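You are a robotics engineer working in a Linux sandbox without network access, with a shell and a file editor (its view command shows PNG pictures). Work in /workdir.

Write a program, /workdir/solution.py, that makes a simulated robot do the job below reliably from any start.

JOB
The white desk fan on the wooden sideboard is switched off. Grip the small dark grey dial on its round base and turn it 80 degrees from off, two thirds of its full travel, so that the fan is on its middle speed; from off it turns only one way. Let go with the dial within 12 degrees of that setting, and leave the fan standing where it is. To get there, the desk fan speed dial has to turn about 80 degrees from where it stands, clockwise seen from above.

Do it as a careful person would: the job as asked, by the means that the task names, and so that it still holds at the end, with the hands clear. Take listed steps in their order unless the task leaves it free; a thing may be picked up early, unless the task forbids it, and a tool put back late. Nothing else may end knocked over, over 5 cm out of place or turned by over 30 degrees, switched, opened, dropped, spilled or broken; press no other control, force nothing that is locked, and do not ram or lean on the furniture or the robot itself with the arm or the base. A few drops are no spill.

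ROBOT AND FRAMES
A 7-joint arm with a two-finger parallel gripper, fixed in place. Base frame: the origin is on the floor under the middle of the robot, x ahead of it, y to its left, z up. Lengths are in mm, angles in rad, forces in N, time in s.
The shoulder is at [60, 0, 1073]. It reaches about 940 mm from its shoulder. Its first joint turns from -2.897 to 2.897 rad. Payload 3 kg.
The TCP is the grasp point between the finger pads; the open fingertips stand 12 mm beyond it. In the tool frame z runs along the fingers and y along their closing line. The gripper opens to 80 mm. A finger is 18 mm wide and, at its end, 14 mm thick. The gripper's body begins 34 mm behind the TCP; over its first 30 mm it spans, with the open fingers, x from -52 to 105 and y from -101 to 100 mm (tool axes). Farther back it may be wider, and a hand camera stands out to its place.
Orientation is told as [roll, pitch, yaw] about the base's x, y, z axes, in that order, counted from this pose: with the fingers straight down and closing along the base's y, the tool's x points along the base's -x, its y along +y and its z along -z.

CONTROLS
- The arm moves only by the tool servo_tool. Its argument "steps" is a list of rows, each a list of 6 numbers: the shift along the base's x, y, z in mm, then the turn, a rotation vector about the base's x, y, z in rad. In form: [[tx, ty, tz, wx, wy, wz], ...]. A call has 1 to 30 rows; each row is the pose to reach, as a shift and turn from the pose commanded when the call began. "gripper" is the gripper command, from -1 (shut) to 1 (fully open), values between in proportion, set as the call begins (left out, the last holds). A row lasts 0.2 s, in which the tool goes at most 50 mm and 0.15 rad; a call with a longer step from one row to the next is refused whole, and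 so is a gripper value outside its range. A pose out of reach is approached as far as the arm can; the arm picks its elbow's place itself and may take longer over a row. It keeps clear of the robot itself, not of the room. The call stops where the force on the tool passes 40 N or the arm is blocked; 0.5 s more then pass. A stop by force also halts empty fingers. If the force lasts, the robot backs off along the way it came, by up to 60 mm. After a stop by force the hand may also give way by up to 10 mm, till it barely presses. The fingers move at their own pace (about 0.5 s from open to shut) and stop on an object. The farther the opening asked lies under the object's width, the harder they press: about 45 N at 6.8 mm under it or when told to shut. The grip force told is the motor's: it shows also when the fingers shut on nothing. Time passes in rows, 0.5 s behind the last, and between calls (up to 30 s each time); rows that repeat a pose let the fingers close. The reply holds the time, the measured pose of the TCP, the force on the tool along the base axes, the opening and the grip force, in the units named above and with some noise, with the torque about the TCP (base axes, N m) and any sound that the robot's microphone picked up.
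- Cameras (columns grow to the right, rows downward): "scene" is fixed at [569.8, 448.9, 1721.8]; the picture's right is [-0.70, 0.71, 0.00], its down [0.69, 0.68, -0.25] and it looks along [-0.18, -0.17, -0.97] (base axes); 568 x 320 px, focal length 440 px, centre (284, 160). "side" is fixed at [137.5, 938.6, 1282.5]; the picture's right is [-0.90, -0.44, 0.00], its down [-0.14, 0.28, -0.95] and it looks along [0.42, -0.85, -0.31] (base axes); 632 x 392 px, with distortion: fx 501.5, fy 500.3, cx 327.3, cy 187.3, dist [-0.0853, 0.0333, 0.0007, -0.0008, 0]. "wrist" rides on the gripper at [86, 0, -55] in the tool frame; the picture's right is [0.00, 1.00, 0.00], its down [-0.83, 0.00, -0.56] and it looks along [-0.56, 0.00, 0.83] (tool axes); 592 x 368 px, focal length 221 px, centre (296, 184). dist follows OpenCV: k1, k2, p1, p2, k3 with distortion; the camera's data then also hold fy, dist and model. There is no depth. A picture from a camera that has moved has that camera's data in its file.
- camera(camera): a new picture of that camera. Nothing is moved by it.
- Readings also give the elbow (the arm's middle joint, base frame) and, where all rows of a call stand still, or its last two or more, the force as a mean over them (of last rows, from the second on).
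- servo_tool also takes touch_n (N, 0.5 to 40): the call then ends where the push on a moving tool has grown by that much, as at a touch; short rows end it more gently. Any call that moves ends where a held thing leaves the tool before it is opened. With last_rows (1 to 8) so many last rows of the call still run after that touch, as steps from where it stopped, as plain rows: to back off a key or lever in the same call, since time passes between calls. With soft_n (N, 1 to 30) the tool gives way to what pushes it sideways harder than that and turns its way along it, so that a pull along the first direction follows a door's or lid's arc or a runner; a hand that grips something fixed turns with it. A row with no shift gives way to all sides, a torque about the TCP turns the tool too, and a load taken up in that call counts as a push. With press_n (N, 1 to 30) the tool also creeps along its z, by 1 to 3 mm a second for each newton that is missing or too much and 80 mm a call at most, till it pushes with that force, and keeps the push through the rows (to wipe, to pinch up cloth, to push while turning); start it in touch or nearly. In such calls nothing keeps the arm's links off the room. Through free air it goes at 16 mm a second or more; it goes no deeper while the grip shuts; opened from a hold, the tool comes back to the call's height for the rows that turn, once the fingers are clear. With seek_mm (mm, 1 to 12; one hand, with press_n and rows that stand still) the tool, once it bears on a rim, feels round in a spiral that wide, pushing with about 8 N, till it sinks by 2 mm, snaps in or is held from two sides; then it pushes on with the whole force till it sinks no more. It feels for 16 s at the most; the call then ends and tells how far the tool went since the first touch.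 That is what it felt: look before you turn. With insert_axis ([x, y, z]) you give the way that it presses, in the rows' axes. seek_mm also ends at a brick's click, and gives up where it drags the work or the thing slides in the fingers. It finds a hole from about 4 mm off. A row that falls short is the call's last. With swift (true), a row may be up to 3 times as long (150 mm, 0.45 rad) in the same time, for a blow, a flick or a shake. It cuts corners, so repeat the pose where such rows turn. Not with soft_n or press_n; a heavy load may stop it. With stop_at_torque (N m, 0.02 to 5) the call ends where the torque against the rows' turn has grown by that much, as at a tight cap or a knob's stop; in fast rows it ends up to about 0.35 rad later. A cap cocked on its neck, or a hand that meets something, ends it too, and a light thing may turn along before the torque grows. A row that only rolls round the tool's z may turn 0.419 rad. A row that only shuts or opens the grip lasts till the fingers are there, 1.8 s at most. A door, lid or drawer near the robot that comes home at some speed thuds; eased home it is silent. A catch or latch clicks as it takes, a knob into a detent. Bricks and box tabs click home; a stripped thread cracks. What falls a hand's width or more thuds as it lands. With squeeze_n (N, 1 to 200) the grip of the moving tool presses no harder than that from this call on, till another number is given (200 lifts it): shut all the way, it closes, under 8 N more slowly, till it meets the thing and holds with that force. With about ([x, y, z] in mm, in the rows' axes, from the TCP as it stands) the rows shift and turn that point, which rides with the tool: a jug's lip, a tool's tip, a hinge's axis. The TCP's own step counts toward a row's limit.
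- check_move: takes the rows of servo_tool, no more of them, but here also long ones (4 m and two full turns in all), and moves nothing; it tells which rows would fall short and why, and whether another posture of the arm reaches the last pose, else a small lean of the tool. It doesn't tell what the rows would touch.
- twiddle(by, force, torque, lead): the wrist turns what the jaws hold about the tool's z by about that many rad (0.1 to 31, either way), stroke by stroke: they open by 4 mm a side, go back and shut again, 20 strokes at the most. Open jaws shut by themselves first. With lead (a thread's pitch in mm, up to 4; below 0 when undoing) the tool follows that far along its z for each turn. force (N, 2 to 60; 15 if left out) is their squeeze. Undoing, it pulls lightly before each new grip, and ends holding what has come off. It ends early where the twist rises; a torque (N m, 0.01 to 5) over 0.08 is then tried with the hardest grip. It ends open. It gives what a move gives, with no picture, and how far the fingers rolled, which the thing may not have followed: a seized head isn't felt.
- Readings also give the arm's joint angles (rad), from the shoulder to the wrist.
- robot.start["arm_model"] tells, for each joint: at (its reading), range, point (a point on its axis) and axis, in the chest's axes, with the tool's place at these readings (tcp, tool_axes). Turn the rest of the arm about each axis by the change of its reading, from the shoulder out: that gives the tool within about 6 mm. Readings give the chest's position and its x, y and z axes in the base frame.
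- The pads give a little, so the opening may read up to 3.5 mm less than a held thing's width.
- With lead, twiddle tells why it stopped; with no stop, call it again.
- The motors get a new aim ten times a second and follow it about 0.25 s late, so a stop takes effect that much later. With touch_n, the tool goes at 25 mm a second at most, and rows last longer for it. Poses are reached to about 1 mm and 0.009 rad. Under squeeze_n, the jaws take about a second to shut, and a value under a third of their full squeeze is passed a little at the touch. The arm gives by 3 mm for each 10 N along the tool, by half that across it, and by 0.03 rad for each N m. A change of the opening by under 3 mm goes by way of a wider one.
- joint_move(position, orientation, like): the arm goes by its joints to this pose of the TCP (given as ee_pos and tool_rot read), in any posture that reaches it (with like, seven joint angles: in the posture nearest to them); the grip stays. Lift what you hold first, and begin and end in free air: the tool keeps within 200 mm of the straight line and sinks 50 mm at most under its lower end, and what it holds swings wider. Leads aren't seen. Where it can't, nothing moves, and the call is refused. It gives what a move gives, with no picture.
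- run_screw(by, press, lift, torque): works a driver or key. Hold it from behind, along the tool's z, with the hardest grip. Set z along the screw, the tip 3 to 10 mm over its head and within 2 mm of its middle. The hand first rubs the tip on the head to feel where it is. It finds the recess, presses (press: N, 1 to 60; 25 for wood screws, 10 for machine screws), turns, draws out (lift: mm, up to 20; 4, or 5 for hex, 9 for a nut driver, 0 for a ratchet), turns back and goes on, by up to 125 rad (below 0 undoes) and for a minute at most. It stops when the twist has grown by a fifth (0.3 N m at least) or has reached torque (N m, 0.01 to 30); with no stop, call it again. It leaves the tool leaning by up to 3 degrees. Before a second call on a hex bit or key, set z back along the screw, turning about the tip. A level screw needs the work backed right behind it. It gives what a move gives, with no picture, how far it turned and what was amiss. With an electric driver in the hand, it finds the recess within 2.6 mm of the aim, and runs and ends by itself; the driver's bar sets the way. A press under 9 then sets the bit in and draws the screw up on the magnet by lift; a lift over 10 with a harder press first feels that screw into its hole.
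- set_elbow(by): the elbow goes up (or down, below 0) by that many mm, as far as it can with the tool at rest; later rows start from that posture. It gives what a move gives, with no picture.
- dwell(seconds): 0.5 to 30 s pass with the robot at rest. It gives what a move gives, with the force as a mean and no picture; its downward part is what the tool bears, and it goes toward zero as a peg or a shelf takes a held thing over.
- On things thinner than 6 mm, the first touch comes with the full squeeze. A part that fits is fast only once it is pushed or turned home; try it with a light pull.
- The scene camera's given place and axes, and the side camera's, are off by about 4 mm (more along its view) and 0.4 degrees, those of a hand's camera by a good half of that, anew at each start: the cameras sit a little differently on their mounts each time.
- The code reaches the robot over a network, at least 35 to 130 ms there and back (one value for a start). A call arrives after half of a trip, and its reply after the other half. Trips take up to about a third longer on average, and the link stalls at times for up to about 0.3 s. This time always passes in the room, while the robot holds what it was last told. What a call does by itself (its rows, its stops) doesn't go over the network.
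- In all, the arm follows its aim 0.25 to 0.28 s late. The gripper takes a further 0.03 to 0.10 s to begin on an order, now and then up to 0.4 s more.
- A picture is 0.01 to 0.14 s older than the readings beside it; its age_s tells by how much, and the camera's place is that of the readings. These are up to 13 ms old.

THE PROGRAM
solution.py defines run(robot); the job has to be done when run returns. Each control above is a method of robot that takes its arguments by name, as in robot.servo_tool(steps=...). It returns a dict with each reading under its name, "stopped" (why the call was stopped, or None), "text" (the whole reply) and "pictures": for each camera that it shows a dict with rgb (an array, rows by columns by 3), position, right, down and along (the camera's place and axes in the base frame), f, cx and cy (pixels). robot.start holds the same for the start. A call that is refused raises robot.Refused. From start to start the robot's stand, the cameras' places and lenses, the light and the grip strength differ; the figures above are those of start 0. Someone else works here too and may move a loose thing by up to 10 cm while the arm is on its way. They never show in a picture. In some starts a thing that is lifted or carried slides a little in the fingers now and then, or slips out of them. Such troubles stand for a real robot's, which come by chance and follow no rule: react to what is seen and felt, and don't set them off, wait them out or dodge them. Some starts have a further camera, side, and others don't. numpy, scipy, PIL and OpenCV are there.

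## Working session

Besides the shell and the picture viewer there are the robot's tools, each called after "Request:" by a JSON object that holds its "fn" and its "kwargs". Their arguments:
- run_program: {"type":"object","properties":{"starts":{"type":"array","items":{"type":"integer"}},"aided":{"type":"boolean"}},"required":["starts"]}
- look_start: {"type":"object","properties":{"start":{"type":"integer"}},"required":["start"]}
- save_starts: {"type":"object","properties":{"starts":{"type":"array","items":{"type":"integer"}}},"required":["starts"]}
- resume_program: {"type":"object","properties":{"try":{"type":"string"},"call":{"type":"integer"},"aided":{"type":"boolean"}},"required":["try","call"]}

Start 0 reads:
time_s: 0.0
ee_pos: [271.6, 350.5, 1148.7]
tool_rot: [0.0, 0.0, 0.0]
contact_force: [0.9, 0.7, 0.4]
moment: [0.0, -0.05, 0.02]
width: 80.0
grasp_force: 0.1
joint angles: [1.435, -0.504, -0.344, 2.342, -0.171, 1.281, 1.18]
elbow: [74.8, -87.3, 1386.8]
chest position: [0.0, 0.0, 1073.1]
chest axes: [[1.0, 0.0004, 0.0], [-0.0004, 1.0, 0.0], [0.0, 0.0, 1.0]]
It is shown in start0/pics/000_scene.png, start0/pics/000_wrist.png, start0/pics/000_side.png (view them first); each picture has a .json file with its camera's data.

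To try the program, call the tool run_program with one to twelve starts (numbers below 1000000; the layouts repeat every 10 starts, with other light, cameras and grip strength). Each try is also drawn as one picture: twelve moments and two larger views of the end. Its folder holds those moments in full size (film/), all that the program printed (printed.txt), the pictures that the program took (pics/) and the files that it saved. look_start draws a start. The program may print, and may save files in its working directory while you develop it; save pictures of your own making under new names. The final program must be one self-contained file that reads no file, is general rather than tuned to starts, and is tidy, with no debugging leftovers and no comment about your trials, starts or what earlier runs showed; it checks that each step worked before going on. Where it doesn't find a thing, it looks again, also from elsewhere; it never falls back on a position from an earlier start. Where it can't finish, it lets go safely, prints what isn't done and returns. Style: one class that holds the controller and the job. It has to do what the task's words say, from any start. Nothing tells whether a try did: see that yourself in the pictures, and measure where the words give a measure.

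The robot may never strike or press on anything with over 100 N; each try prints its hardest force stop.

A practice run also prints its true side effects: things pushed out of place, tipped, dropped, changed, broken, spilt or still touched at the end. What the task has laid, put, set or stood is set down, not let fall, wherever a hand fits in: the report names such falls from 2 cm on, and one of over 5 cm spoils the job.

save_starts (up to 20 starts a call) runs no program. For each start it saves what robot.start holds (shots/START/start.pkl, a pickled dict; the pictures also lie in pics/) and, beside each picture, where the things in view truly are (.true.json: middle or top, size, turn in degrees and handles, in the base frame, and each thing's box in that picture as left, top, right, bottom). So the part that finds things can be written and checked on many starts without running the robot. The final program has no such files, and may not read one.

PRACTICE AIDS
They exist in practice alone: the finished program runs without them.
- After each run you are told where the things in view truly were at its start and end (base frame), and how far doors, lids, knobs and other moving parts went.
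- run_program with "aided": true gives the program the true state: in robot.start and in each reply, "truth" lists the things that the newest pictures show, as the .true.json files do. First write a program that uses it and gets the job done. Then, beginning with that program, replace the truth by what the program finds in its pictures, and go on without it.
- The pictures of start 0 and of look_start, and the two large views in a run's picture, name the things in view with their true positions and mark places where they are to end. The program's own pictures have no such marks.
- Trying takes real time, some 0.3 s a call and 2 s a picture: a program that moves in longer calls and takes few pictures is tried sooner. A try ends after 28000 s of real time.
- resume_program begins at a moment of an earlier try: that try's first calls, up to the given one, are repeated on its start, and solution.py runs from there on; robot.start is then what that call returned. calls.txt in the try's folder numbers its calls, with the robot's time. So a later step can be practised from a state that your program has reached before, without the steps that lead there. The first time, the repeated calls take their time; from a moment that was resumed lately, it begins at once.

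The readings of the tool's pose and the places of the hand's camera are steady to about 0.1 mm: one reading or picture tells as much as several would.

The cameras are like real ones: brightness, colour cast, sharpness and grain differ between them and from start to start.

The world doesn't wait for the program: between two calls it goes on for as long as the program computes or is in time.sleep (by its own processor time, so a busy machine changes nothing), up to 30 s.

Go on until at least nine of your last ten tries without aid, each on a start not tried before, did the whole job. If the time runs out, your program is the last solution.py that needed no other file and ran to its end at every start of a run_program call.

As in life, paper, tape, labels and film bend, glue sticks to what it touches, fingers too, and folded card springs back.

```bash
cd /workdir; ls -laR . | head -50; cat start0/pics/*.json
```

```text
.:
total 16
drwxr-xr-x  4 agent agent 4096 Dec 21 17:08 .
drwxr-xr-x 22 root  root  4096 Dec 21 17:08 ..
drwxr-xr-x  2 agent agent 4096 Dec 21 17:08 pics
drwxr-xr-x  3 agent agent 4096 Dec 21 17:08 start0

./pics:
total 8
drwxr-xr-x 2 agent agent 4096 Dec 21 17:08 .
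drwxr-xr-x 4 agent agent 4096 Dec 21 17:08 ..

./start0:
total 12
drwxr-xr-x 3 agent agent 4096 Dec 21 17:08 .
drwxr-xr-x 4 agent agent 4096 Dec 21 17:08 ..
drwxr-xr-x 2 agent agent 4096 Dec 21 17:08 pics

./start0/pics:
total 976
drwxr-xr-x 2 agent agent   4096 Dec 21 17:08 .
drwxr-xr-x 3 agent agent   4096 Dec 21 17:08 ..
-rw-r--r-- 1 agent agent    194 Jan  1  1970 000_scene.json
-rw-r--r-- 1 agent agent 320256 Jan  1  1970 000_scene.png
-rw-r--r-- 1 agent agent    276 Jan  1  1970 000_side.json
-rw-r--r-- 1 agent agent 320143 Jan  1  1970 000_side.png
-rw-r--r-- 1 agent agent    190 Jan  1  1970 000_wrist.json
-rw-r--r-- 1 agent agent 328288 Jan  1  1970 000_wrist.png
{"position": [569.8, 448.9, 1721.8], "right": [-0.7026, 0.7116, 0.0], "down": [0.6894, 0.6807, -0.2477], "along": [-0.1762, -0.174, -0.9688], "f": 439.6, "cx": 284.0, "cy": 160.0, "age_s": 0.02}{"position": [137.5, 938.6, 1282.5], "right": [-0.8956, -0.4448, 0.0], "down": [-0.1394, 0.2807, -0.9496], "along": [0.4224, -0.8505, -0.3134], "f": 501.5, "cx": 327.3, "cy": 187.3, "fy": 500.3, "dist": [-0.0853, 0.0333, 0.0007, -0.0008, 0], "model": "radial", "age_s": 0.043}{"position": [186.4, 349.7, 1203.5], "right": [-0.0008, 1.0, -0.0005], "down": [0.8273, 0.001, 0.5618], "along": [0.5618, 0.0, -0.8273], "f": 221.1, "cx": 296.0, "cy": 184.0, "age_s": 0.023}
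```

View /workdir/start0/pics/000_scene.png

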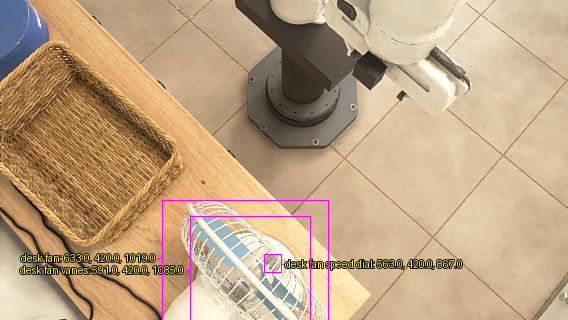

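View /workdir/start0/pics/000_wrist.png

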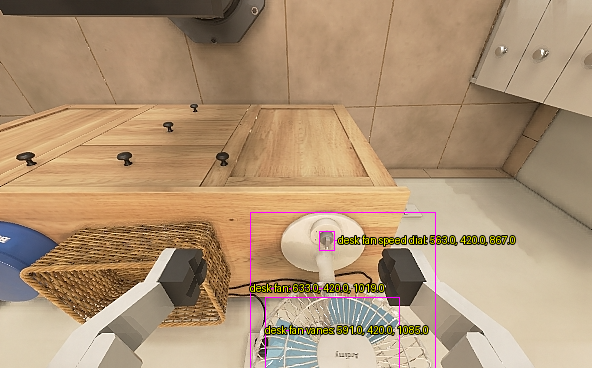

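View /workdir/start0/pics/000_side.png

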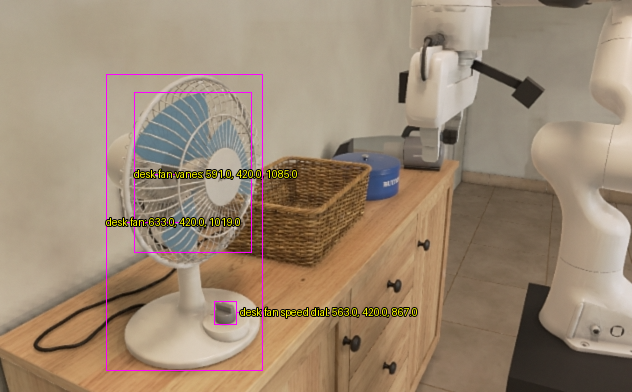

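Request:
{"fn": "save_starts", "kwargs": {"starts": [0,1,2,3,4,5,6,7,8,9,10,11,12,13,14,15,16,17,18,19]}}

```text
shots/0: start.pkl, pics/000_scene.true.json, pics/000_wrist.true.json, pics/000_side.true.json
shots/1: start.pkl, pics/000_scene.true.json, pics/000_wrist.true.json, pics/000_side.true.json
shots/2: start.pkl, pics/000_scene.true.json, pics/000_wrist.true.json, pics/000_side.true.json
shots/3: start.pkl, pics/000_scene.true.json, pics/000_wrist.true.json, pics/000_side.true.json
shots/4: start.pkl, pics/000_scene.true.json, pics/000_wrist.true.json, pics/000_side.true.json
shots/5: start.pkl, pics/000_scene.true.json, pics/000_wrist.true.json, pics/000_side.true.json
shots/6: start.pkl, pics/000_scene.true.json, pics/000_wrist.true.json, pics/000_side.true.json
shots/7: start.pkl, pics/000_scene.true.json, pics/000_wrist.true.json, pics/000_side.true.json
shots/8: start.pkl, pics/000_scene.true.json, pics/000_wrist.true.json, pics/000_side.true.json
shots/9: start.pkl, pics/000_scene.true.json, pics/000_wrist.true.json, pics/000_side.true.json
shots/10: start.pkl, pics/000_scene.true.json, pics/000_wrist.true.json, pics/000_side.true.json
shots/11: start.pkl, pics/000_scene.true.json, pics/000_wrist.true.json, pics/000_side.true.json
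shots/12: start.pkl, pics/000_scene.true.json, pics/000_wrist.true.json, pics/000_side.true.json
shots/13: start.pkl, pics/000_scene.true.json, pics/000_wrist.true.json, pics/000_side.true.json
shots/14: start.pkl, pics/000_scene.true.json, pics/000_wrist.true.json, pics/000_side.true.json
shots/15: start.pkl, pics/000_scene.true.json, pics/000_wrist.true.json, pics/000_side.true.json
shots/16: start.pkl, pics/000_scene.true.json, pics/000_wrist.true.json, pics/000_side.true.json
shots/17: start.pkl, pics/000_scene.true.json, pics/000_wrist.true.json, pics/000_side.true.json
shots/18: start.pkl, pics/000_scene.true.json, pics/000_wrist.true.json, pics/000_side.true.json
shots/19: start.pkl, pics/000_scene.true.json, pics/000_wrist.true.json, pics/000_side.true.json
```

```bash
cd /workdir; ls -R shots | head -40; nproc; free -g; python3 -c "import cv2, scipy, numpy, sys; print(cv2.__version__, scipy.__version__, numpy.__version__, sys.version)"; pip list 2>/dev/null
```

```text
shots:
0
1
10
11
12
13
14
15
16
17
18
19
2
3
4
5
6
7
8
9

shots/0:
pics
start.pkl

shots/0/pics:
000_scene.json
000_scene.png
000_scene.true.json
000_side.json
000_side.png
000_side.true.json
000_wrist.json
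000_wrist.png
000_wrist.true.json

shots/1:
pics
start.pkl
2
               total        used        free      shared  buff/cache   available
Mem:               3           0           3           0           0           3
Swap:              0           0           0
4.12.0 1.16.1 2.3.5 3.13.15 (main, Aug  5 2026, 12:25:43) [GCC 15.3.0]
```

```bash
cd /workdir; cat shots/0/pics/*.true.json; echo; python3 -c "
import pickle
for s in range(20):
    d=pickle.load(open(f'shots/{s}/start.pkl','rb'))
    if s==0:
        for k,v in d.items():
            if k=='pictures':
                for c,p in v.items(): print(c,{a:(b if a!='rgb' else b.shape) for a,b in p.items()})
            else: print(k,repr(v))
    print(s,d['ee_pos'],d['tool_rot'],d.get('chest position'),{c:(p['rgb'].shape,p['f'],p['position']) for c,p in d['pictures'].items()})
"
```

```text
{"time_s": 0.0, "things": [{"name": "desk fan speed dial", "centre": [563.0, 420.0, 867.0], "handles": [[563.0, 420.0, 866.0]], "moves": "turns", "axis": [0.0, 0.0, -1.0], "pivot": [563.0, 420.0, 856.0], "now": 0.0, "shut_open": [0.0, 120.0], "box": [264, 254, 281, 272]}, {"name": "desk fan vanes", "centre": [591.0, 420.0, 1085.0], "moves": "turns", "axis": [1.0, 0.0, 0.0], "pivot": [618.0, 420.0, 1085.0], "now": 0.0, "shut_open": [0.0, 180.0], "box": [190, 216, 310, 320]}, {"name": "desk fan", "centre": [633.0, 420.0, 1019.0], "size": [268.0, 220.0, 399.0], "yaw": -90.0, "tilt": 0, "foot_top_z": [820.0, 1219.0], "handles": [[628.0, 420.0, 957.0]], "box": [162, 200, 328, 320]}]}{"time_s": 0.0, "things": [{"name": "desk fan speed dial", "centre": [563.0, 420.0, 867.0], "handles": [[563.0, 420.0, 866.0]], "moves": "turns", "axis": [0.0, 0.0, -1.0], "pivot": [563.0, 420.0, 856.0], "now": 0.0, "shut_open": [0.0, 120.0], "box": [214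, 301, 236, 324]}, {"name": "desk fan vanes", "centre": [591.0, 420.0, 1085.0], "moves": "turns", "axis": [1.0, 0.0, 0.0], "pivot": [618.0, 420.0, 1085.0], "now": 0.0, "shut_open": [0.0, 180.0], "box": [134, 92, 251, 252]}, {"name": "desk fan", "centre": [633.0, 420.0, 1019.0], "size": [268.0, 220.0, 399.0], "yaw": -90.0, "tilt": 0, "foot_top_z": [820.0, 1219.0], "handles": [[628.0, 420.0, 957.0]], "box": [106, 74, 262, 370]}]}{"time_s": 0.0, "things": [{"name": "desk fan speed dial", "centre": [563.0, 420.0, 867.0], "handles": [[563.0, 420.0, 866.0]], "moves": "turns", "axis": [0.0, 0.0, -1.0], "pivot": [563.0, 420.0, 856.0], "now": 0.0, "shut_open": [0.0, 120.0], "box": [319, 231, 334, 250]}, {"name": "desk fan vanes", "centre": [591.0, 420.0, 1085.0], "moves": "turns", "axis": [1.0, 0.0, 0.0], "pivot": [618.0, 420.0, 1085.0], "now": 0.0, "shut_open": [0.0, 180.0], "box": [265, 297, 399, 368]}, {"name": "desk fan", "centre": [633.0, 420.0, 1019.0], "size": [268.0, 220.0, 399.0], "yaw": -90.0, "tilt": 0, "foot_top_z": [820.0, 1219.0], "handles": [[628.0, 420.0, 957.0]], "box": [250, 212, 435, 368]}]}
stopped None
text 'time_s: 0.0\nee_pos: [271.6, 350.5, 1148.7]\ntool_rot: [0.0, 0.0, 0.0]\ncontact_force: [0.9, 0.7, 0.4]\nmoment: [0.0, -0.05, 0.02]\nwidth: 80.0\ngrasp_force: 0.1\njoint angles: [1.435, -0.504, -0.344, 2.342, -0.171, 1.281, 1.18]\nelbow: [74.8, -87.3, 1386.8]\nchest position: [0.0, 0.0, 1073.1]\nchest axes: [[1.0, 0.0004, 0.0], [-0.0004, 1.0, 0.0], [0.0, 0.0, 1.0]]'
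time_s 0.0
ee_pos [271.6, 350.5, 1148.7]
tool_rot [0.0, 0.0, 0.0]
contact_force [0.9, 0.7, 0.4]
moment [0.0, -0.05, 0.02]
width 80.0
grasp_force 0.1
joint angles [1.435, -0.504, -0.344, 2.342, -0.171, 1.281, 1.18]
elbow [74.8, -87.3, 1386.8]
chest position [0.0, 0.0, 1073.1]
chest axes [[1.0, 0.0004, 0.0], [-0.0004, 1.0, 0.0], [0.0, 0.0, 1.0]]
scene {'position': array([ 569.8,  448.9, 1721.8]), 'right': array([-0.7026,  0.7116,  0.    ]), 'down': array([ 0.6894,  0.6807, -0.2477]), 'along': array([-0.1762, -0.174 , -0.9688]), 'f': 439.6, 'cx': 284.0, 'cy': 160.0, 'age_s': 0.02, 'rgb': (320, 568, 3)}
wrist {'position': array([ 186.4,  349.7, 1203.5]), 'right': array([-8.e-04,  1.e+00, -5.e-04]), 'down': array([0.8273, 0.001 , 0.5618]), 'along': array([ 0.5618,  0.    , -0.8273]), 'f': 221.1, 'cx': 296.0, 'cy': 184.0, 'age_s': 0.023, 'rgb': (368, 592, 3)}
side {'position': array([ 137.5,  938.6, 1282.5]), 'right': array([-0.8956, -0.4448,  0.    ]), 'down': array([-0.1394,  0.2807, -0.9496]), 'along': array([ 0.4224, -0.8505, -0.3134]), 'f': 501.5, 'cx': 327.3, 'cy': 187.3, 'fy': 500.3, 'dist': array([-0.0853,  0.0333,  0.0007, -0.0008,  0.    ]), 'model': 'radial', 'age_s': 0.043, 'rgb': (392, 632, 3)}
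arm_model {'at': [1.43553, -0.5037, -0.34435, 2.34223, -0.17069, 1.28177, 1.17967], 'range': [[-2.86234, 2.86234], [-1.72788, 1.72788], [-2.86234, 2.86234], [0.10472, 3.03687], [-2.86234, 2.86234], [-0.57596, 3.12414], [-3.64774, 2.07694]], 'point': [[60.0, 0.0, 0.0], [60.0, 0.0, 0.0], [39.4, -151.1, 276.8], [76.2, -87.5, 314.2], [238.1, 269.0, 282.7], [238.1, 269.0, 282.7], [271.6, 350.3, 175.7]], 'axis': [[0.0, 0.0, 1.0], [-0.9909, 0.1349, 0.0], [-0.0651, -0.4782, 0.8758], [-0.8928, 0.42, 0.1629], [0.3649, 0.8863, -0.285], [-0.9247, 0.3808, 0.0002], [-0.0002, 0.0001, -1.0]], 'slides': [False, False, False, False, False, False, False], 'tcp': [271.6, 350.4, 75.7], 'tool_axes': [[-1.0, -0.0005, 0.0002], [-0.0005, 1.0, 0.0001], [-0.0002, 0.0001, -1.0]]}
0 [271.6, 350.5, 1148.7] [0.0, 0.0, 0.0] [0.0, 0.0, 1073.1] {'scene': ((320, 568, 3), 439.6, array([ 569.8,  448.9, 1721.8])), 'wrist': ((368, 592, 3), 221.1, array([ 186.4,  349.7, 1203.5])), 'side': ((392, 632, 3), 501.5, array([ 137.5,  938.6, 1282.5]))}
1 [426.5, -6.2, 1119.6] [0.0, 0.0, 0.0] [-0.0, 0.2, 1073.0] {'scene': ((320, 568, 3), 439.6, array([ 518.6,  239.5, 1772.4])), 'wrist': ((368, 592, 3), 221.1, array([ 341.3,   -6.5, 1174.3])), 'side': ((392, 632, 3), 501.5, array([-198.8,  556. , 1200.7]))}
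2 [269.2, 309.8, 1168.7] [0.0, 0.0, 0.0] [0.0, -0.1, 1073.0] {'scene': ((320, 568, 3), 439.6, array([ 532.7,  -91.3, 2011. ])), 'wrist': ((368, 592, 3), 221.1, array([ 182.6,  310.4, 1223.5])), 'side': ((392, 632, 3), 501.5, array([ 224.2,  901.9, 1168.4]))}
3 [397.7, 101.0, 1219.7] [0.0, 0.0, 0.0] [0.0, 0.1, 1073.1] {'scene': ((320, 568, 3), 439.6, array([ 571.3,  472.9, 2086.7])), 'wrist': ((368, 592, 3), 221.1, array([ 312.3,  101.8, 1274.5])), 'side': ((392, 632, 3), 501.5, array([  95.6,  855.8, 1187. ]))}
4 [358.4, 422.7, 1164.2] [0.0, 0.0, 0.0] [0.1, -0.3, 1073.1] {'scene': ((320, 568, 3), 439.6, array([ 510.5,  338.5, 1708.2])), 'wrist': ((368, 592, 3), 221.1, array([ 272.7,  423.6, 1219.1])), 'side': ((392, 632, 3), 501.5, array([ 160.2,  925.1, 1177.4]))}
5 [172.6, 485.9, 1181.8] [0.0, 0.0, 0.0] [-0.1, -0.1, 1073.2] {'scene': ((320, 568, 3), 439.6, array([ 503.5,  501.7, 1722.8])), 'wrist': ((368, 592, 3), 221.1, array([  87.4,  487.1, 1236.6])), 'side': ((392, 632, 3), 501.5, array([ 503.3, -342.5, 1179.3]))}
6 [319.0, 272.4, 1202.9] [0.0, 0.0, 0.0] [0.0, 0.0, 1073.2] {'scene': ((320, 568, 3), 439.6, array([ 565.5,  502.9, 1703.3])), 'wrist': ((368, 592, 3), 221.1, array([ 234.1,  272.2, 1257.7])), 'side': ((392, 632, 3), 501.5, array([-156.6,  641.2, 1195.7]))}
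7 [97.4, 436.5, 1128.0] [0.0, 0.0, 0.0] [0.0, 0.1, 1072.9] {'scene': ((320, 568, 3), 439.6, array([ 507.8,  308.9, 1751.8])), 'wrist': ((368, 592, 3), 221.1, array([  12.9,  437. , 1183.3])), 'side': ((392, 632, 3), 501.5, array([  57.3,  996.6, 1214. ]))}
8 [421.4, 35.0, 1148.2] [0.0, 0.0, 0.0] [0.0, 0.0, 1073.1] {'scene': ((320, 568, 3), 439.6, array([ 508.8,  332.6, 1731.4])), 'wrist': ((368, 592, 3), 221.1, array([ 335.3,   34. , 1203.1])), 'side': ((392, 632, 3), 501.5, array([ -18.5,  687.1, 1288.4]))}
9 [403.4, 252.9, 1187.3] [0.0, 0.0, 0.0] [0.0, -0.3, 1073.1] {'scene': ((320, 568, 3), 439.6, array([ 523.5,  -89.9, 1990.3])), 'wrist': ((368, 592, 3), 221.1, array([ 318.9,  252.4, 1242.1])), 'side': ((392, 632, 3), 501.5, array([  26.7,  825.6, 1205.3]))}
10 [323.3, 390.4, 1130.7] [0.0, 0.0, 0.0] [0.1, -0.0, 1073.1] {'scene': ((320, 568, 3), 439.6, array([ 568.2,  233.3, 1711.4])), 'wrist': ((368, 592, 3), 221.1, array([ 238.2,  389.7, 1185.5])), 'side': ((392, 632, 3), 501.5, array([ 129.2,  934. , 1188.3]))}
11 [124.9, 536.5, 1132.9] [0.002, 0.0, 0.002] [-0.1, -0.2, 1073.0] {'scene': ((320, 568, 3), 409.6, array([ 523.3,  296.9, 1733.1])), 'wrist': ((368, 592, 3), 221.1, array([  38.8,  535.5, 1187.6])), 'side': ((392, 632, 3), 501.5, array([  92.3, 1048.1, 1177.6]))}
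12 [365.1, -81.7, 1117.7] [0.0, 0.0, 0.0] [-0.2, 0.1, 1073.0] {'scene': ((320, 568, 3), 439.6, array([ 523.2,  207.4, 1778.3])), 'wrist': ((368, 592, 3), 221.1, array([ 279.4,  -80.5, 1172.7])), 'side': ((392, 632, 3), 481.9, array([ 531.9,  799.9, 1316.8]))}
13 [416.3, 328.1, 1125.5] [0.0, 0.0, 0.0] [0.0, 0.0, 1073.0] {'scene': ((320, 568, 3), 439.6, array([ 578.6,  200.1, 2056. ])), 'wrist': ((368, 592, 3), 221.1, array([ 331.6,  328.4, 1180.6])), 'side': ((392, 632, 3), 501.5, array([ 578.8, -294.6, 1218.8]))}
14 [530.6, 79.5, 1173.0] [0.0, 0.0, 0.0] [0.0, 0.1, 1073.1] {'scene': ((320, 568, 3), 439.6, array([ 527.2,  392.1, 1723.9])), 'wrist': ((368, 592, 3), 221.1, array([ 444.1,   79.7, 1227.8])), 'side': ((392, 632, 3), 501.5, array([   6.6,  771.8, 1196.6]))}
15 [273.9, 488.3, 1147.4] [0.0, 0.0, 0.0] [-0.1, -0.1, 1073.0] {'scene': ((320, 568, 3), 439.6, array([ 515.5,  331.2, 1711. ])), 'wrist': ((368, 592, 3), 221.1, array([ 187.2,  487.5, 1202.5])), 'side': ((392, 632, 3), 501.5, array([  82.3,  886.2, 1280.9]))}
16 [521.4, 50.1, 1158.4] [0.0, 0.0, 0.0] [-0.0, 0.0, 1073.1] {'scene': ((320, 568, 3), 439.6, array([ 567.7,  453. , 2102.6])), 'wrist': ((368, 592, 3), 221.1, array([ 435. ,   49. , 1213.1])), 'side': ((392, 632, 3), 501.5, array([-219. ,  390.2, 1256.9]))}
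17 [307.1, 440.2, 1124.3] [0.0, 0.0, 0.0] [0.0, -0.0, 1072.9] {'scene': ((320, 568, 3), 439.6, array([ 521.7,  557.5, 1665.2])), 'wrist': ((368, 592, 3), 221.1, array([ 222.1,  439. , 1179. ])), 'side': ((392, 632, 3), 501.5, array([-161.9, 1146.3, 1242.3]))}
18 [516.9, 129.4, 1183.1] [0.0, 0.0, 0.0] [-0.0, -0.0, 1073.1] {'scene': ((320, 568, 3), 439.6, array([ 523. ,  419.7, 2057.4])), 'wrist': ((368, 592, 3), 221.1, array([ 431.1,  128.6, 1237.9])), 'side': ((392, 632, 3), 501.5, array([-224. , 1010.6, 1263.3]))}
19 [252.3, 499.7, 1171.9] [0.0, 0.0, 0.0] [0.2, 0.1, 1073.0] {'scene': ((320, 568, 3), 439.6, array([ 501.3,  366.4, 1715.6])), 'wrist': ((368, 592, 3), 221.1, array([ 166.3,  498.8, 1226.9])), 'side': ((392, 632, 3), 501.5, array([ 496.8, -287.1, 1196. ]))}
```

```bash
cd /workdir; cat > sheet.py <<'E'
import pickle, json, sys, numpy as np, cv2
def load(s):
    d=pickle.load(open(f'shots/{s}/start.pkl','rb'))
    T={}
    for c in d['pictures']:
        T[c]={t['name']:t for t in json.load(open(f'shots/{s}/pics/000_{c}.true.json'))['things']}
    return d,T
if __name__=='__main__':
    for s in range(20):
        d,T=load(s)
        al={}
        for c in T: al.update(T[c])
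        f=al['desk fan'];k=al['desk fan speed dial']
        print(s,k['centre'],k['pivot'],k['now'],f['centre'],f['size'],f['yaw'],f['foot_top_z'],al['desk fan vanes']['centre'],[c for c in T if 'desk fan speed dial' in T[c]], list(al)[3:])
    for g in range(5):
        rows=[]
        for s in range(g*4,g*4+4):
            d,T=load(s); ims=[]
            for c in ['scene','wrist','side']:
                im=np.zeros((392,632,3),np.uint8)
                if c in d['pictures']:
                    r=d['pictures'][c]['rgb']; im[:r.shape[0],:r.shape[1]]=r
                cv2.putText(im,f'{s}',(5,25),0,0.8,(255,0,0),2)
                ims.append(im)
            rows.append(np.hstack(ims))
        cv2.imwrite(f'pics/sheet{g}.png',np.vstack(rows)[...,::-1])
E
python3 sheet.py
```

```text
0 [563.0, 420.0, 867.0] [563.0, 420.0, 856.0] 0.0 [633.0, 420.0, 1019.0] [268.0, 220.0, 399.0] -90.0 [820.0, 1219.0] [591.0, 420.0, 1085.0] ['scene', 'wrist', 'side'] []
1 [513.0, 370.0, 867.0] [513.0, 370.0, 856.0] 0.0 [583.0, 370.0, 1019.0] [268.0, 220.0, 399.0] -90.0 [820.0, 1219.0] [541.0, 370.0, 1085.0] ['scene', 'wrist', 'side'] ['desk fan']
2 [513.0, 320.0, 867.0] [513.0, 320.0, 856.0] 0.0 [583.0, 320.0, 1019.0] [268.0, 220.0, 399.0] -90.0 [820.0, 1219.0] [541.0, 320.0, 1085.0] ['scene', 'wrist', 'side'] []Traceback (most recent call last):
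  File "/workdir/sheet.py", line 13, in <module>
    f=al['desk fan'];k=al['desk fan speed dial']
      ~~^^^^^^^^^^^^
KeyError: 'desk fan'
```

View /workdir/pics/sheet0.png

```text
The path /workdir/pics/sheet0.png does not exist. Please provide a valid path.
```

View /workdir/pics/sheet1.png

```text
The path /workdir/pics/sheet1.png does not exist. Please provide a valid path.
```

```bash
cd /workdir; python3 - <<'E'
import re
s=open('sheet.py').read()
a=s.index("        f=al['desk fan']"); b=s.index("    for g in")
s=s[:a]+"        print(s,[c for c in T if any('dial' in n for n in T[c])])\n        for n,t in al.items(): print('    ',n,t['centre'],t.get('size'),t.get('yaw'),t.get('foot_top_z'),t.get('pivot'),t.get('axis'),t.get('now'))\n"+s[b:]
open('sheet.py','w').write(s)
E
python3 sheet.py
```

```text
0 ['scene', 'wrist', 'side']
     desk fan speed dial [563.0, 420.0, 867.0] None None None [563.0, 420.0, 856.0] [0.0, 0.0, -1.0] 0.0
     desk fan vanes [591.0, 420.0, 1085.0] None None None [618.0, 420.0, 1085.0] [1.0, 0.0, 0.0] 0.0
     desk fan [633.0, 420.0, 1019.0] [268.0, 220.0, 399.0] -90.0 [820.0, 1219.0] None None None
1 ['scene', 'wrist', 'side']
     desk fan speed dial [513.0, 370.0, 867.0] None None None [513.0, 370.0, 856.0] [0.0, 0.0, -1.0] 0.0
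     wicker basket [618.0, -50.0, 885.0] [360.0, 250.0, 130.0] -86.0 [820.0, 950.0] None None None
     desk fan vanes [541.0, 370.0, 1085.0] None None None [568.0, 370.0, 1085.0] [1.0, 0.0, 0.0] 0.0
     desk fan [583.0, 370.0, 1019.0] [268.0, 220.0, 399.0] -90.0 [820.0, 1219.0] None None None
2 ['scene', 'wrist', 'side']
     desk fan speed dial [513.0, 320.0, 867.0] None None None [513.0, 320.0, 856.0] [0.0, 0.0, -1.0] 0.0
     desk fan vanes [541.0, 320.0, 1085.0] None None None [568.0, 320.0, 1085.0] [1.0, 0.0, 0.0] 0.0
     desk fan [583.0, 320.0, 1019.0] [268.0, 220.0, 399.0] -90.0 [820.0, 1219.0] None None None
3 ['scene', 'wrist', 'side']
     desk fan speed dial [563.0, 420.0, 867.0] None None None [563.0, 420.0, 856.0] [0.0, 0.0, -1.0] 0.0
     desk fan vanes [591.0, 420.0, 1085.0] None None None [618.0, 420.0, 1085.0] [1.0, 0.0, 0.0] 0.0
4 ['scene', 'wrist', 'side']
     desk fan speed dial [513.0, 370.0, 867.0] None None None [513.0, 370.0, 856.0] [0.0, 0.0, -1.0] 0.0
     desk fan vanes [541.0, 370.0, 1085.0] None None None [568.0, 370.0, 1085.0] [1.0, 0.0, 0.0] 0.0
     desk fan [583.0, 370.0, 1019.0] [268.0, 220.0, 399.0] -90.0 [820.0, 1219.0] None None None
5 ['scene', 'wrist', 'side']
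     desk fan speed dial [513.0, 320.0, 867.0] None None None [513.0, 320.0, 856.0] [0.0, 0.0, -1.0] 0.0
     desk fan vanes [541.0, 320.0, 1085.0] None None None [568.0, 320.0, 1085.0] [1.0, 0.0, 0.0] 0.0
6 ['scene', 'wrist', 'side']
     desk fan speed dial [563.0, 420.0, 867.0] None None None [563.0, 420.0, 856.0] [0.0, 0.0, -1.0] 0.0
     desk fan vanes [591.0, 420.0, 1085.0] None None None [618.0, 420.0, 1085.0] [1.0, 0.0, 0.0] 0.0
     desk fan [633.0, 420.0, 1019.0] [268.0, 220.0, 399.0] -90.0 [820.0, 1219.0] None None None
7 ['scene', 'wrist', 'side']
     desk fan speed dial [513.0, 370.0, 867.0] None None None [513.0, 370.0, 856.0] [0.0, 0.0, -1.0] 0.0
8 ['scene', 'wrist', 'side']
     desk fan speed dial [513.0, 320.0, 867.0] None None None [513.0, 320.0, 856.0] [0.0, 0.0, -1.0] 0.0
     desk fan vanes [541.0, 320.0, 1085.0] None None None [568.0, 320.0, 1085.0] [1.0, 0.0, 0.0] 0.0
     wicker basket [618.0, -100.0, 885.0] [360.0, 250.0, 130.0] -86.0 [820.0, 950.0] None None None
     desk fan [583.0, 320.0, 1019.0] [268.0, 220.0, 399.0] -90.0 [820.0, 1219.0] None None None
9 ['scene', 'wrist', 'side']
     desk fan speed dial [513.0, 370.0, 867.0] None None None [513.0, 370.0, 856.0] [0.0, 0.0, -1.0] 0.0
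     desk fan vanes [541.0, 370.0, 1085.0] None None None [568.0, 370.0, 1085.0] [1.0, 0.0, 0.0] 0.0
     desk fan [583.0, 370.0, 1019.0] [268.0, 220.0, 399.0] -90.0 [820.0, 1219.0] None None None
10 ['scene', 'wrist', 'side']
     desk fan speed dial [563.0, 420.0, 867.0] None None None [563.0, 420.0, 856.0] [0.0, 0.0, -1.0] 0.0
     desk fan vanes [591.0, 420.0, 1085.0] None None None [618.0, 420.0, 1085.0] [1.0, 0.0, 0.0] 0.0
     desk fan [633.0, 420.0, 1019.0] [268.0, 220.0, 399.0] -90.0 [820.0, 1219.0] None None None
11 ['scene', 'wrist', 'side']
     desk fan speed dial [513.0, 370.0, 867.0] None None None [513.0, 370.0, 856.0] [0.0, 0.0, -1.0] 0.0
12 ['scene', 'wrist', 'side']
     desk fan speed dial [513.0, 320.0, 867.0] None None None [513.0, 320.0, 856.0] [0.0, 0.0, -1.0] 0.0
     wicker basket [618.0, -100.0, 885.0] [360.0, 250.0, 130.0] -86.0 [820.0, 950.0] None None None
     desk fan vanes [541.0, 320.0, 1085.0] None None None [568.0, 320.0, 1085.0] [1.0, 0.0, 0.0] 0.0
13 ['scene', 'wrist', 'side']
     desk fan speed dial [563.0, 420.0, 867.0] None None None [563.0, 420.0, 856.0] [0.0, 0.0, -1.0] 0.0
     desk fan vanes [591.0, 420.0, 1085.0] None None None [618.0, 420.0, 1085.0] [1.0, 0.0, 0.0] 0.0
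     desk fan [633.0, 420.0, 1019.0] [268.0, 220.0, 399.0] -90.0 [820.0, 1219.0] None None None
14 ['scene', 'wrist', 'side']
     desk fan speed dial [513.0, 370.0, 867.0] None None None [513.0, 370.0, 856.0] [0.0, 0.0, -1.0] 0.0
     desk fan vanes [541.0, 370.0, 1085.0] None None None [568.0, 370.0, 1085.0] [1.0, 0.0, 0.0] 0.0
     wicker basket [618.0, -50.0, 885.0] [360.0, 250.0, 130.0] -86.0 [820.0, 950.0] None None None
     desk fan [583.0, 370.0, 1019.0] [268.0, 220.0, 399.0] -90.0 [820.0, 1219.0] None None None
     desk fan plug [838.0, 210.0, 960.0] [36.0, 40.0, 43.0] -90.0 [940.0, 980.0] None None None
     desk fan cord [778.0, 154.0, 828.0] None None None None None None
15 ['scene', 'wrist', 'side']
     desk fan speed dial [513.0, 320.0, 867.0] None None None [513.0, 320.0, 856.0] [0.0, 0.0, -1.0] 0.0
     desk fan vanes [541.0, 320.0, 1085.0] None None None [568.0, 320.0, 1085.0] [1.0, 0.0, 0.0] 0.0
     desk fan [583.0, 320.0, 1019.0] [268.0, 220.0, 399.0] -90.0 [820.0, 1219.0] None None None
16 ['scene', 'wrist', 'side']
     desk fan speed dial [563.0, 420.0, 867.0] None None None [563.0, 420.0, 856.0] [0.0, 0.0, -1.0] 0.0
     wicker basket [668.0, 0.0, 885.0] [360.0, 250.0, 130.0] -86.0 [820.0, 950.0] None None None
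     desk fan vanes [591.0, 420.0, 1085.0] None None None [618.0, 420.0, 1085.0] [1.0, 0.0, 0.0] 0.0
     desk fan [633.0, 420.0, 1019.0] [268.0, 220.0, 399.0] -90.0 [820.0, 1219.0] None None None
17 ['scene', 'wrist', 'side']
     desk fan speed dial [513.0, 370.0, 867.0] None None None [513.0, 370.0, 856.0] [0.0, 0.0, -1.0] 0.0
     desk fan vanes [541.0, 370.0, 1085.0] None None None [568.0, 370.0, 1085.0] [1.0, 0.0, 0.0] 0.0
     desk fan [583.0, 370.0, 1019.0] [268.0, 220.0, 399.0] -90.0 [820.0, 1219.0] None None None
18 ['scene', 'wrist', 'side']
     desk fan speed dial [513.0, 320.0, 867.0] None None None [513.0, 320.0, 856.0] [0.0, 0.0, -1.0] 0.0
     desk fan vanes [541.0, 320.0, 1085.0] None None None [568.0, 320.0, 1085.0] [1.0, 0.0, 0.0] 0.0
     desk fan [583.0, 320.0, 1019.0] [268.0, 220.0, 399.0] -90.0 [820.0, 1219.0] None None None
     desk fan plug [838.0, 160.0, 960.0] [36.0, 40.0, 43.0] -90.0 [940.0, 980.0] None None None
     wicker basket [618.0, -100.0, 885.0] [360.0, 250.0, 130.0] -86.0 [820.0, 950.0] None None None
     desk fan cord [778.0, 104.0, 828.0] None None None None None None
19 ['scene', 'wrist', 'side']
     desk fan speed dial [513.0, 370.0, 867.0] None None None [513.0, 370.0, 856.0] [0.0, 0.0, -1.0] 0.0
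     desk fan vanes [541.0, 370.0, 1085.0] None None None [568.0, 370.0, 1085.0] [1.0, 0.0, 0.0] 0.0
     desk fan [583.0, 370.0, 1019.0] [268.0, 220.0, 399.0] -90.0 [820.0, 1219.0] None None None
```

View /workdir/pics/sheet0.png

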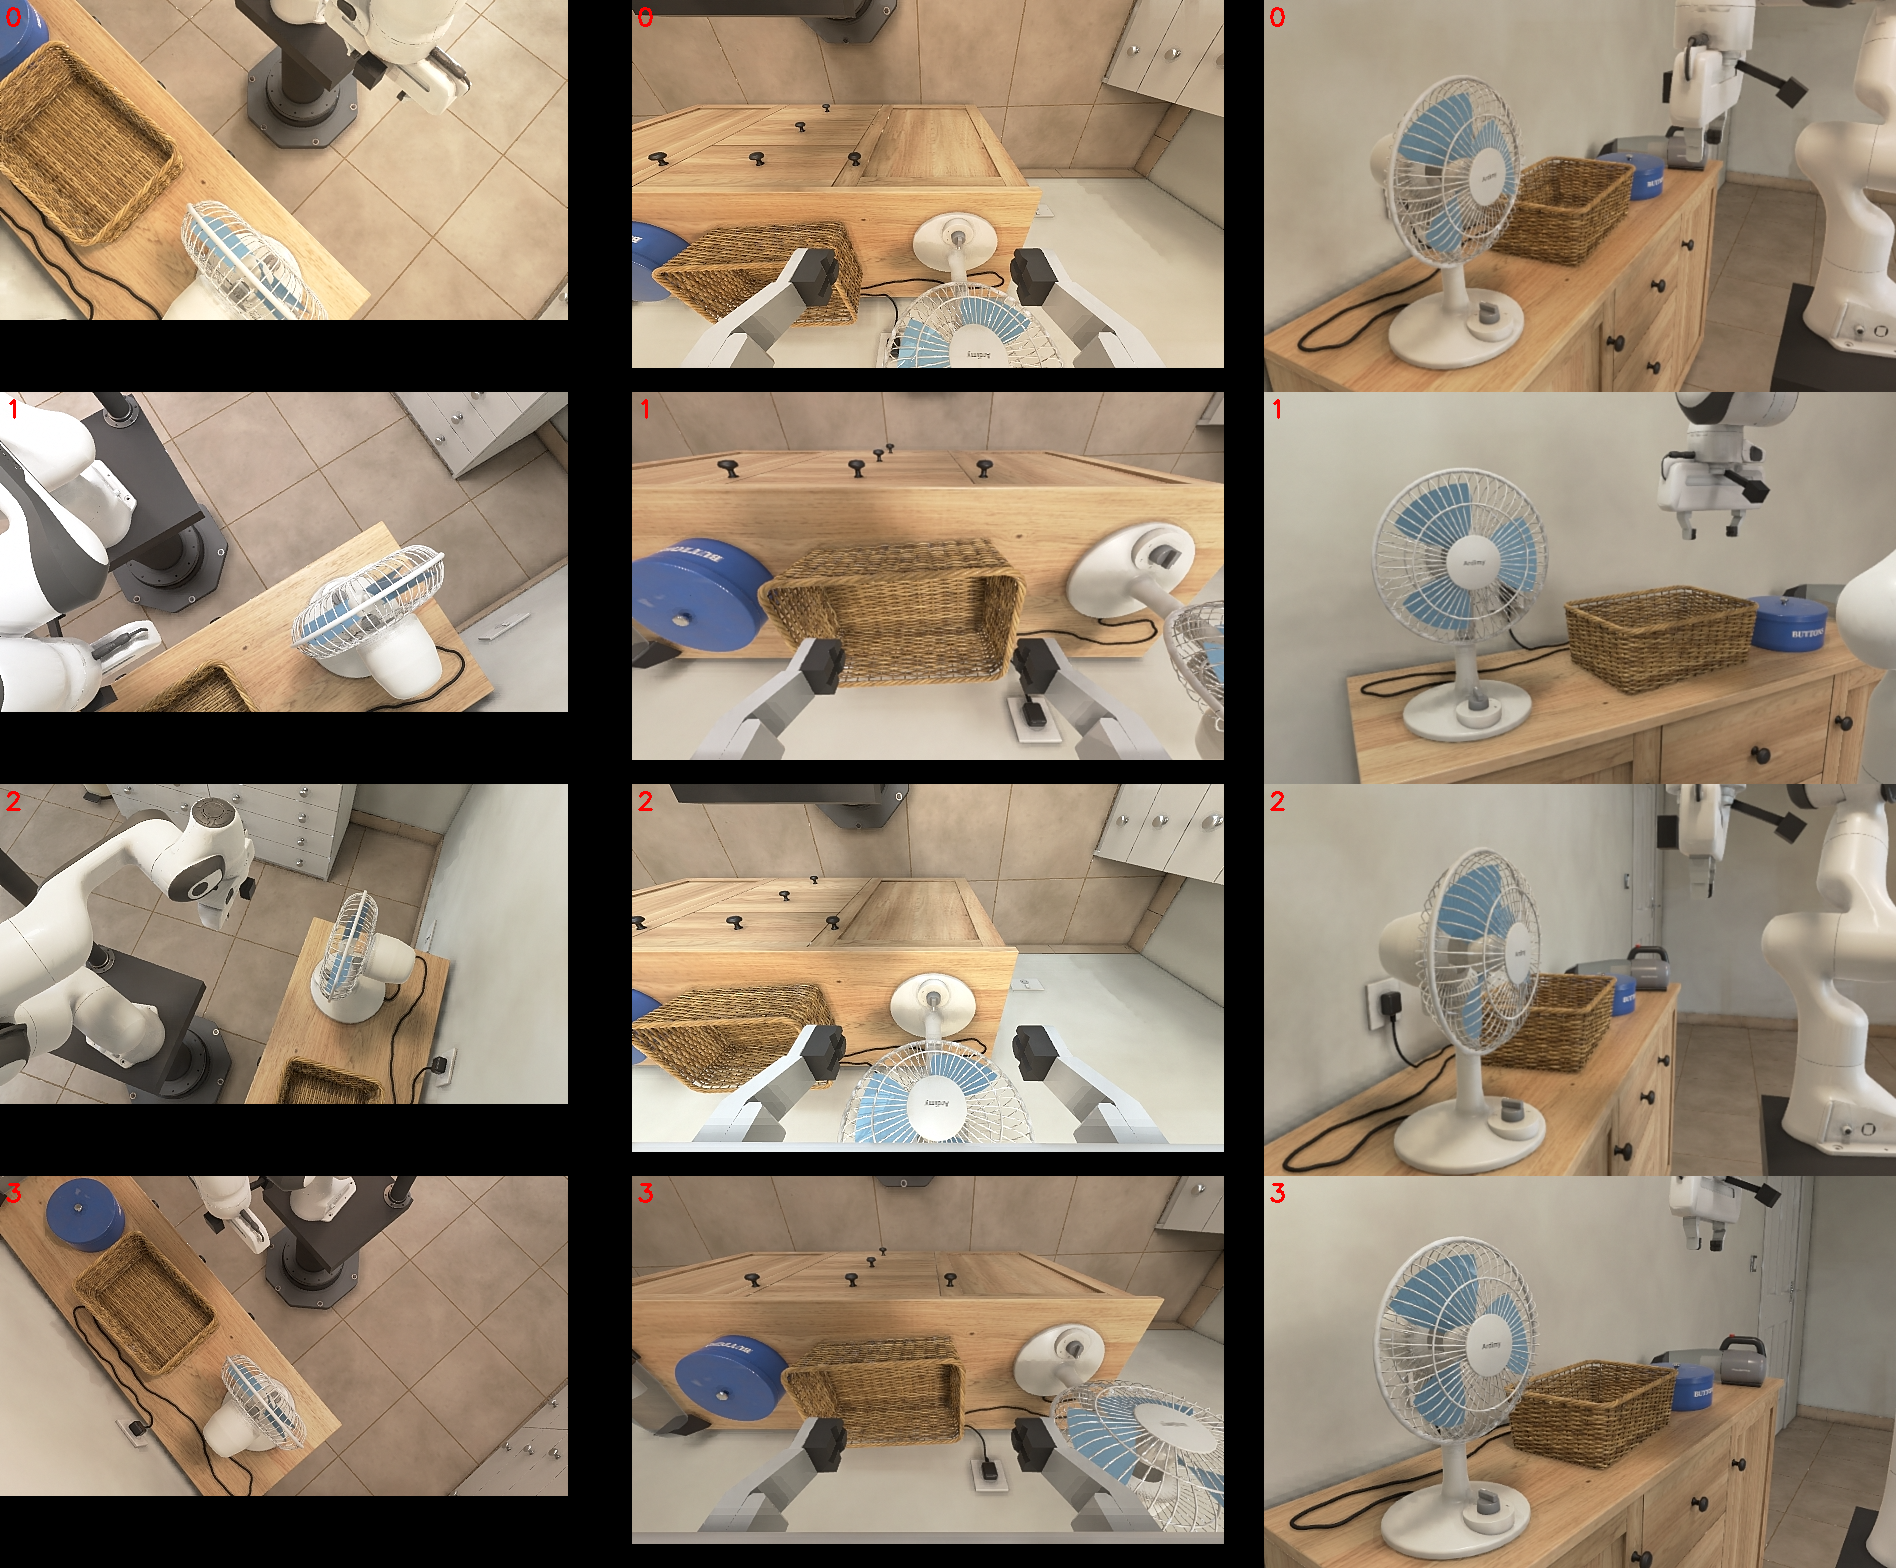

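View /workdir/pics/sheet1.png

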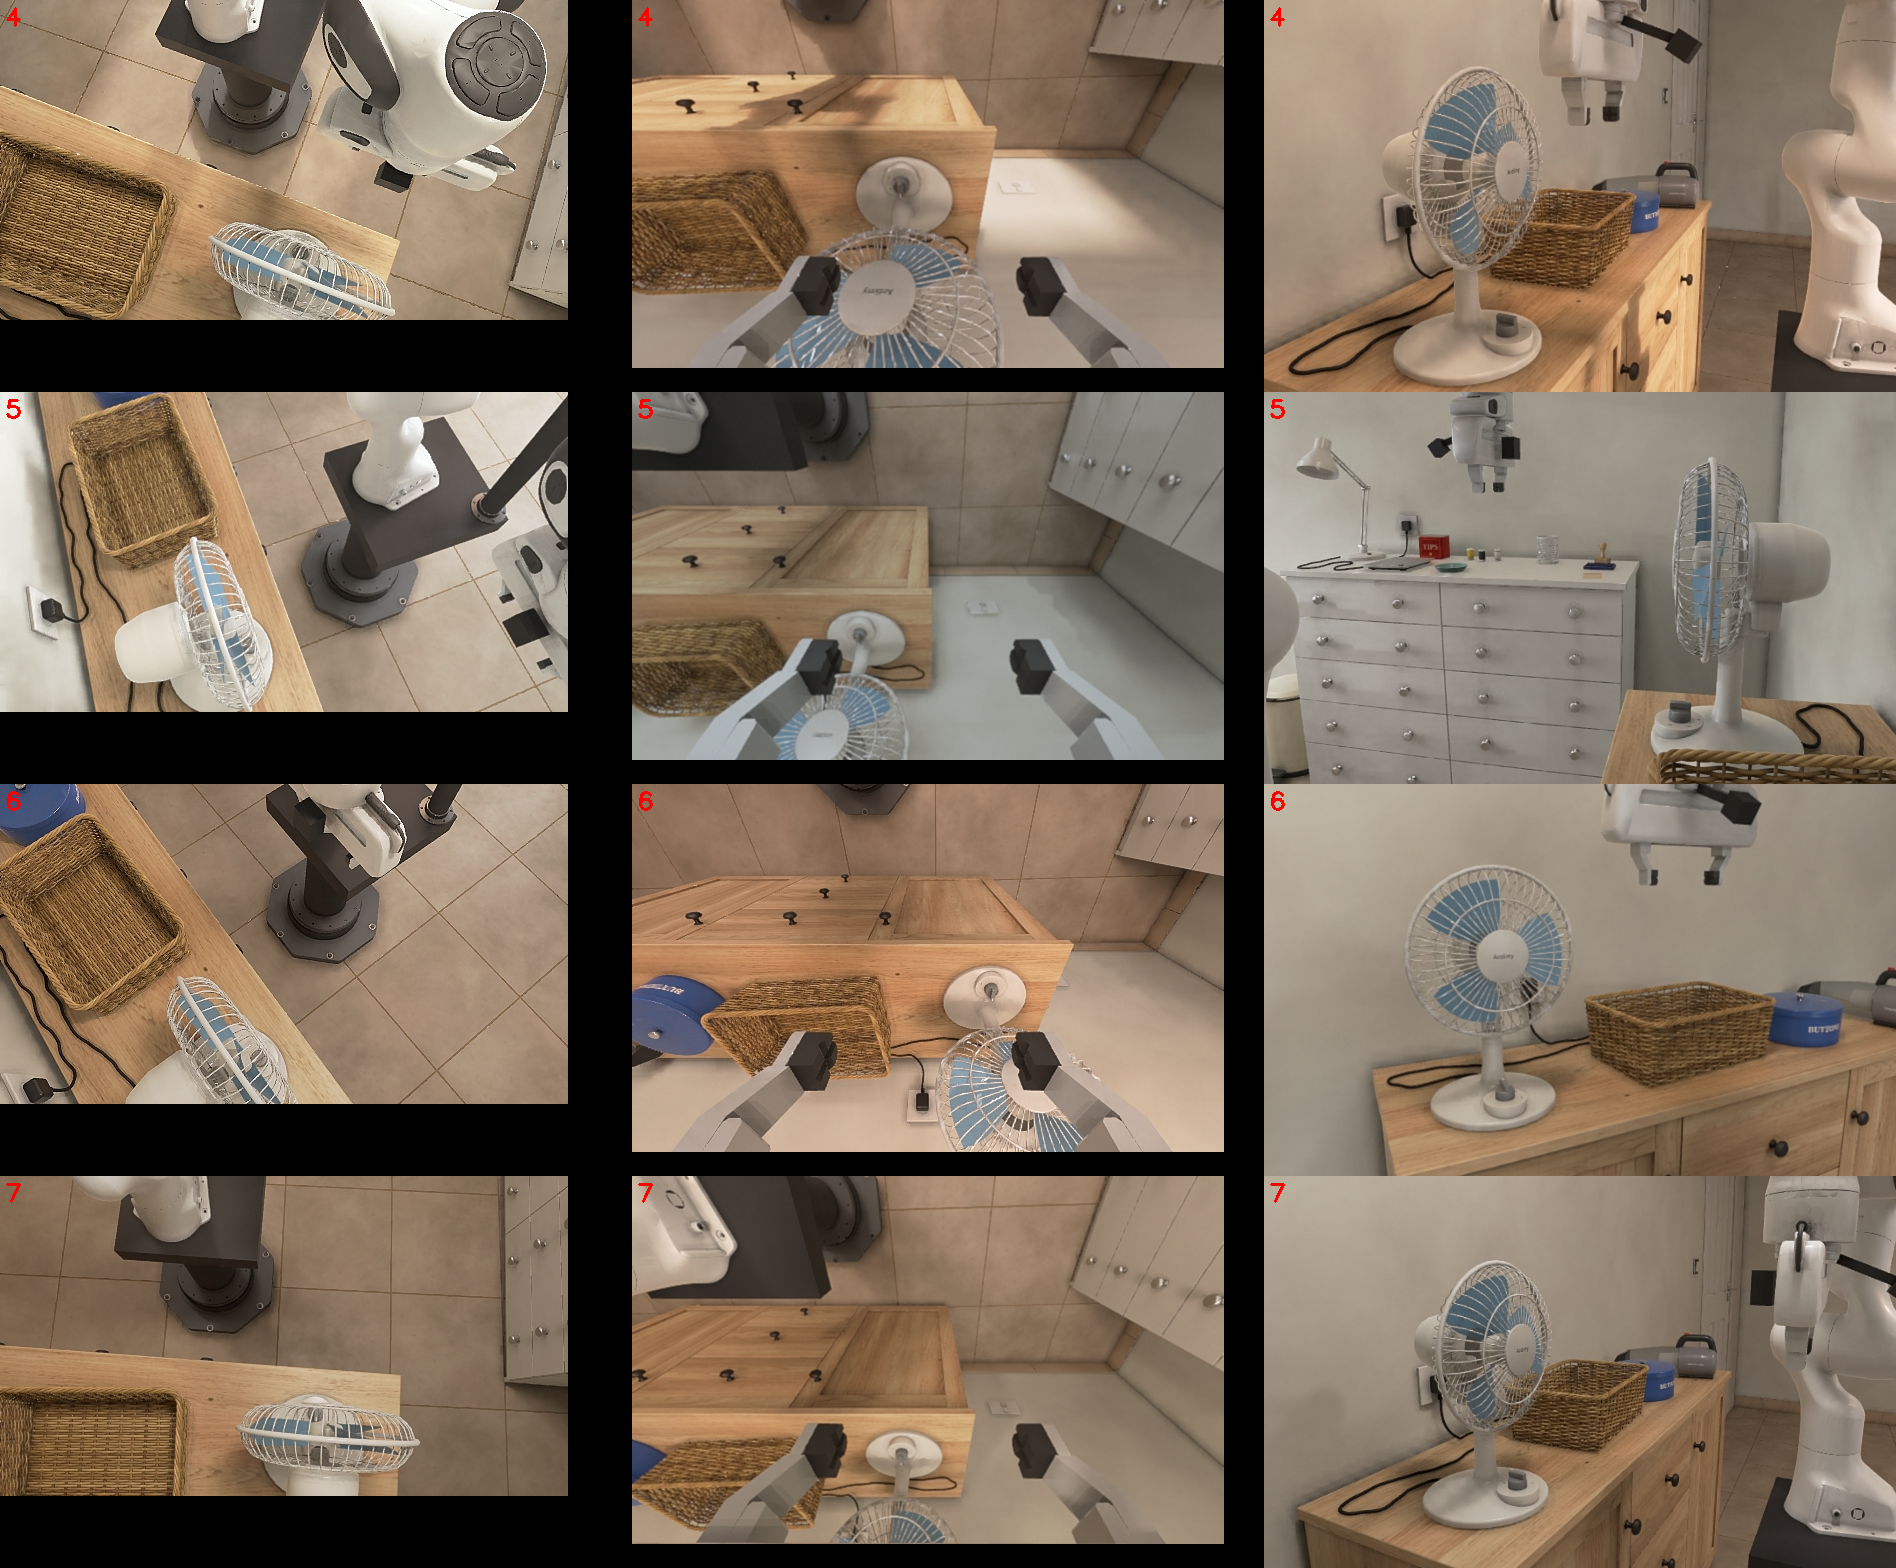

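```bash
cd /workdir; cat > crop.py <<'E'
from sheet import *
for c in ['side','wrist']:
    tiles=[]
    for s in range(20):
        d,T=load(s)
        b=T[c]['desk fan speed dial']['box']; u=(b[0]+b[2])//2; v=(b[1]+b[3])//2
        r=cv2.copyMakeBorder(d['pictures'][c]['rgb'],50,50,50,50,0)[v+50-30:v+50+30,u+50-30:u+50+30]
        r=cv2.resize(r,None,fx=6,fy=6,interpolation=cv2.INTER_CUBIC); cv2.putText(r,f'{s}',(5,25),0,0.8,(255,0,0),2)
        tiles.append(r)
    cv2.imwrite(f'pics/crop_{c}.png',np.vstack([np.hstack(tiles[i*5:i*5+5]) for i in range(4)])[...,::-1])
E
python3 crop.py
```

```text
(no output)
```

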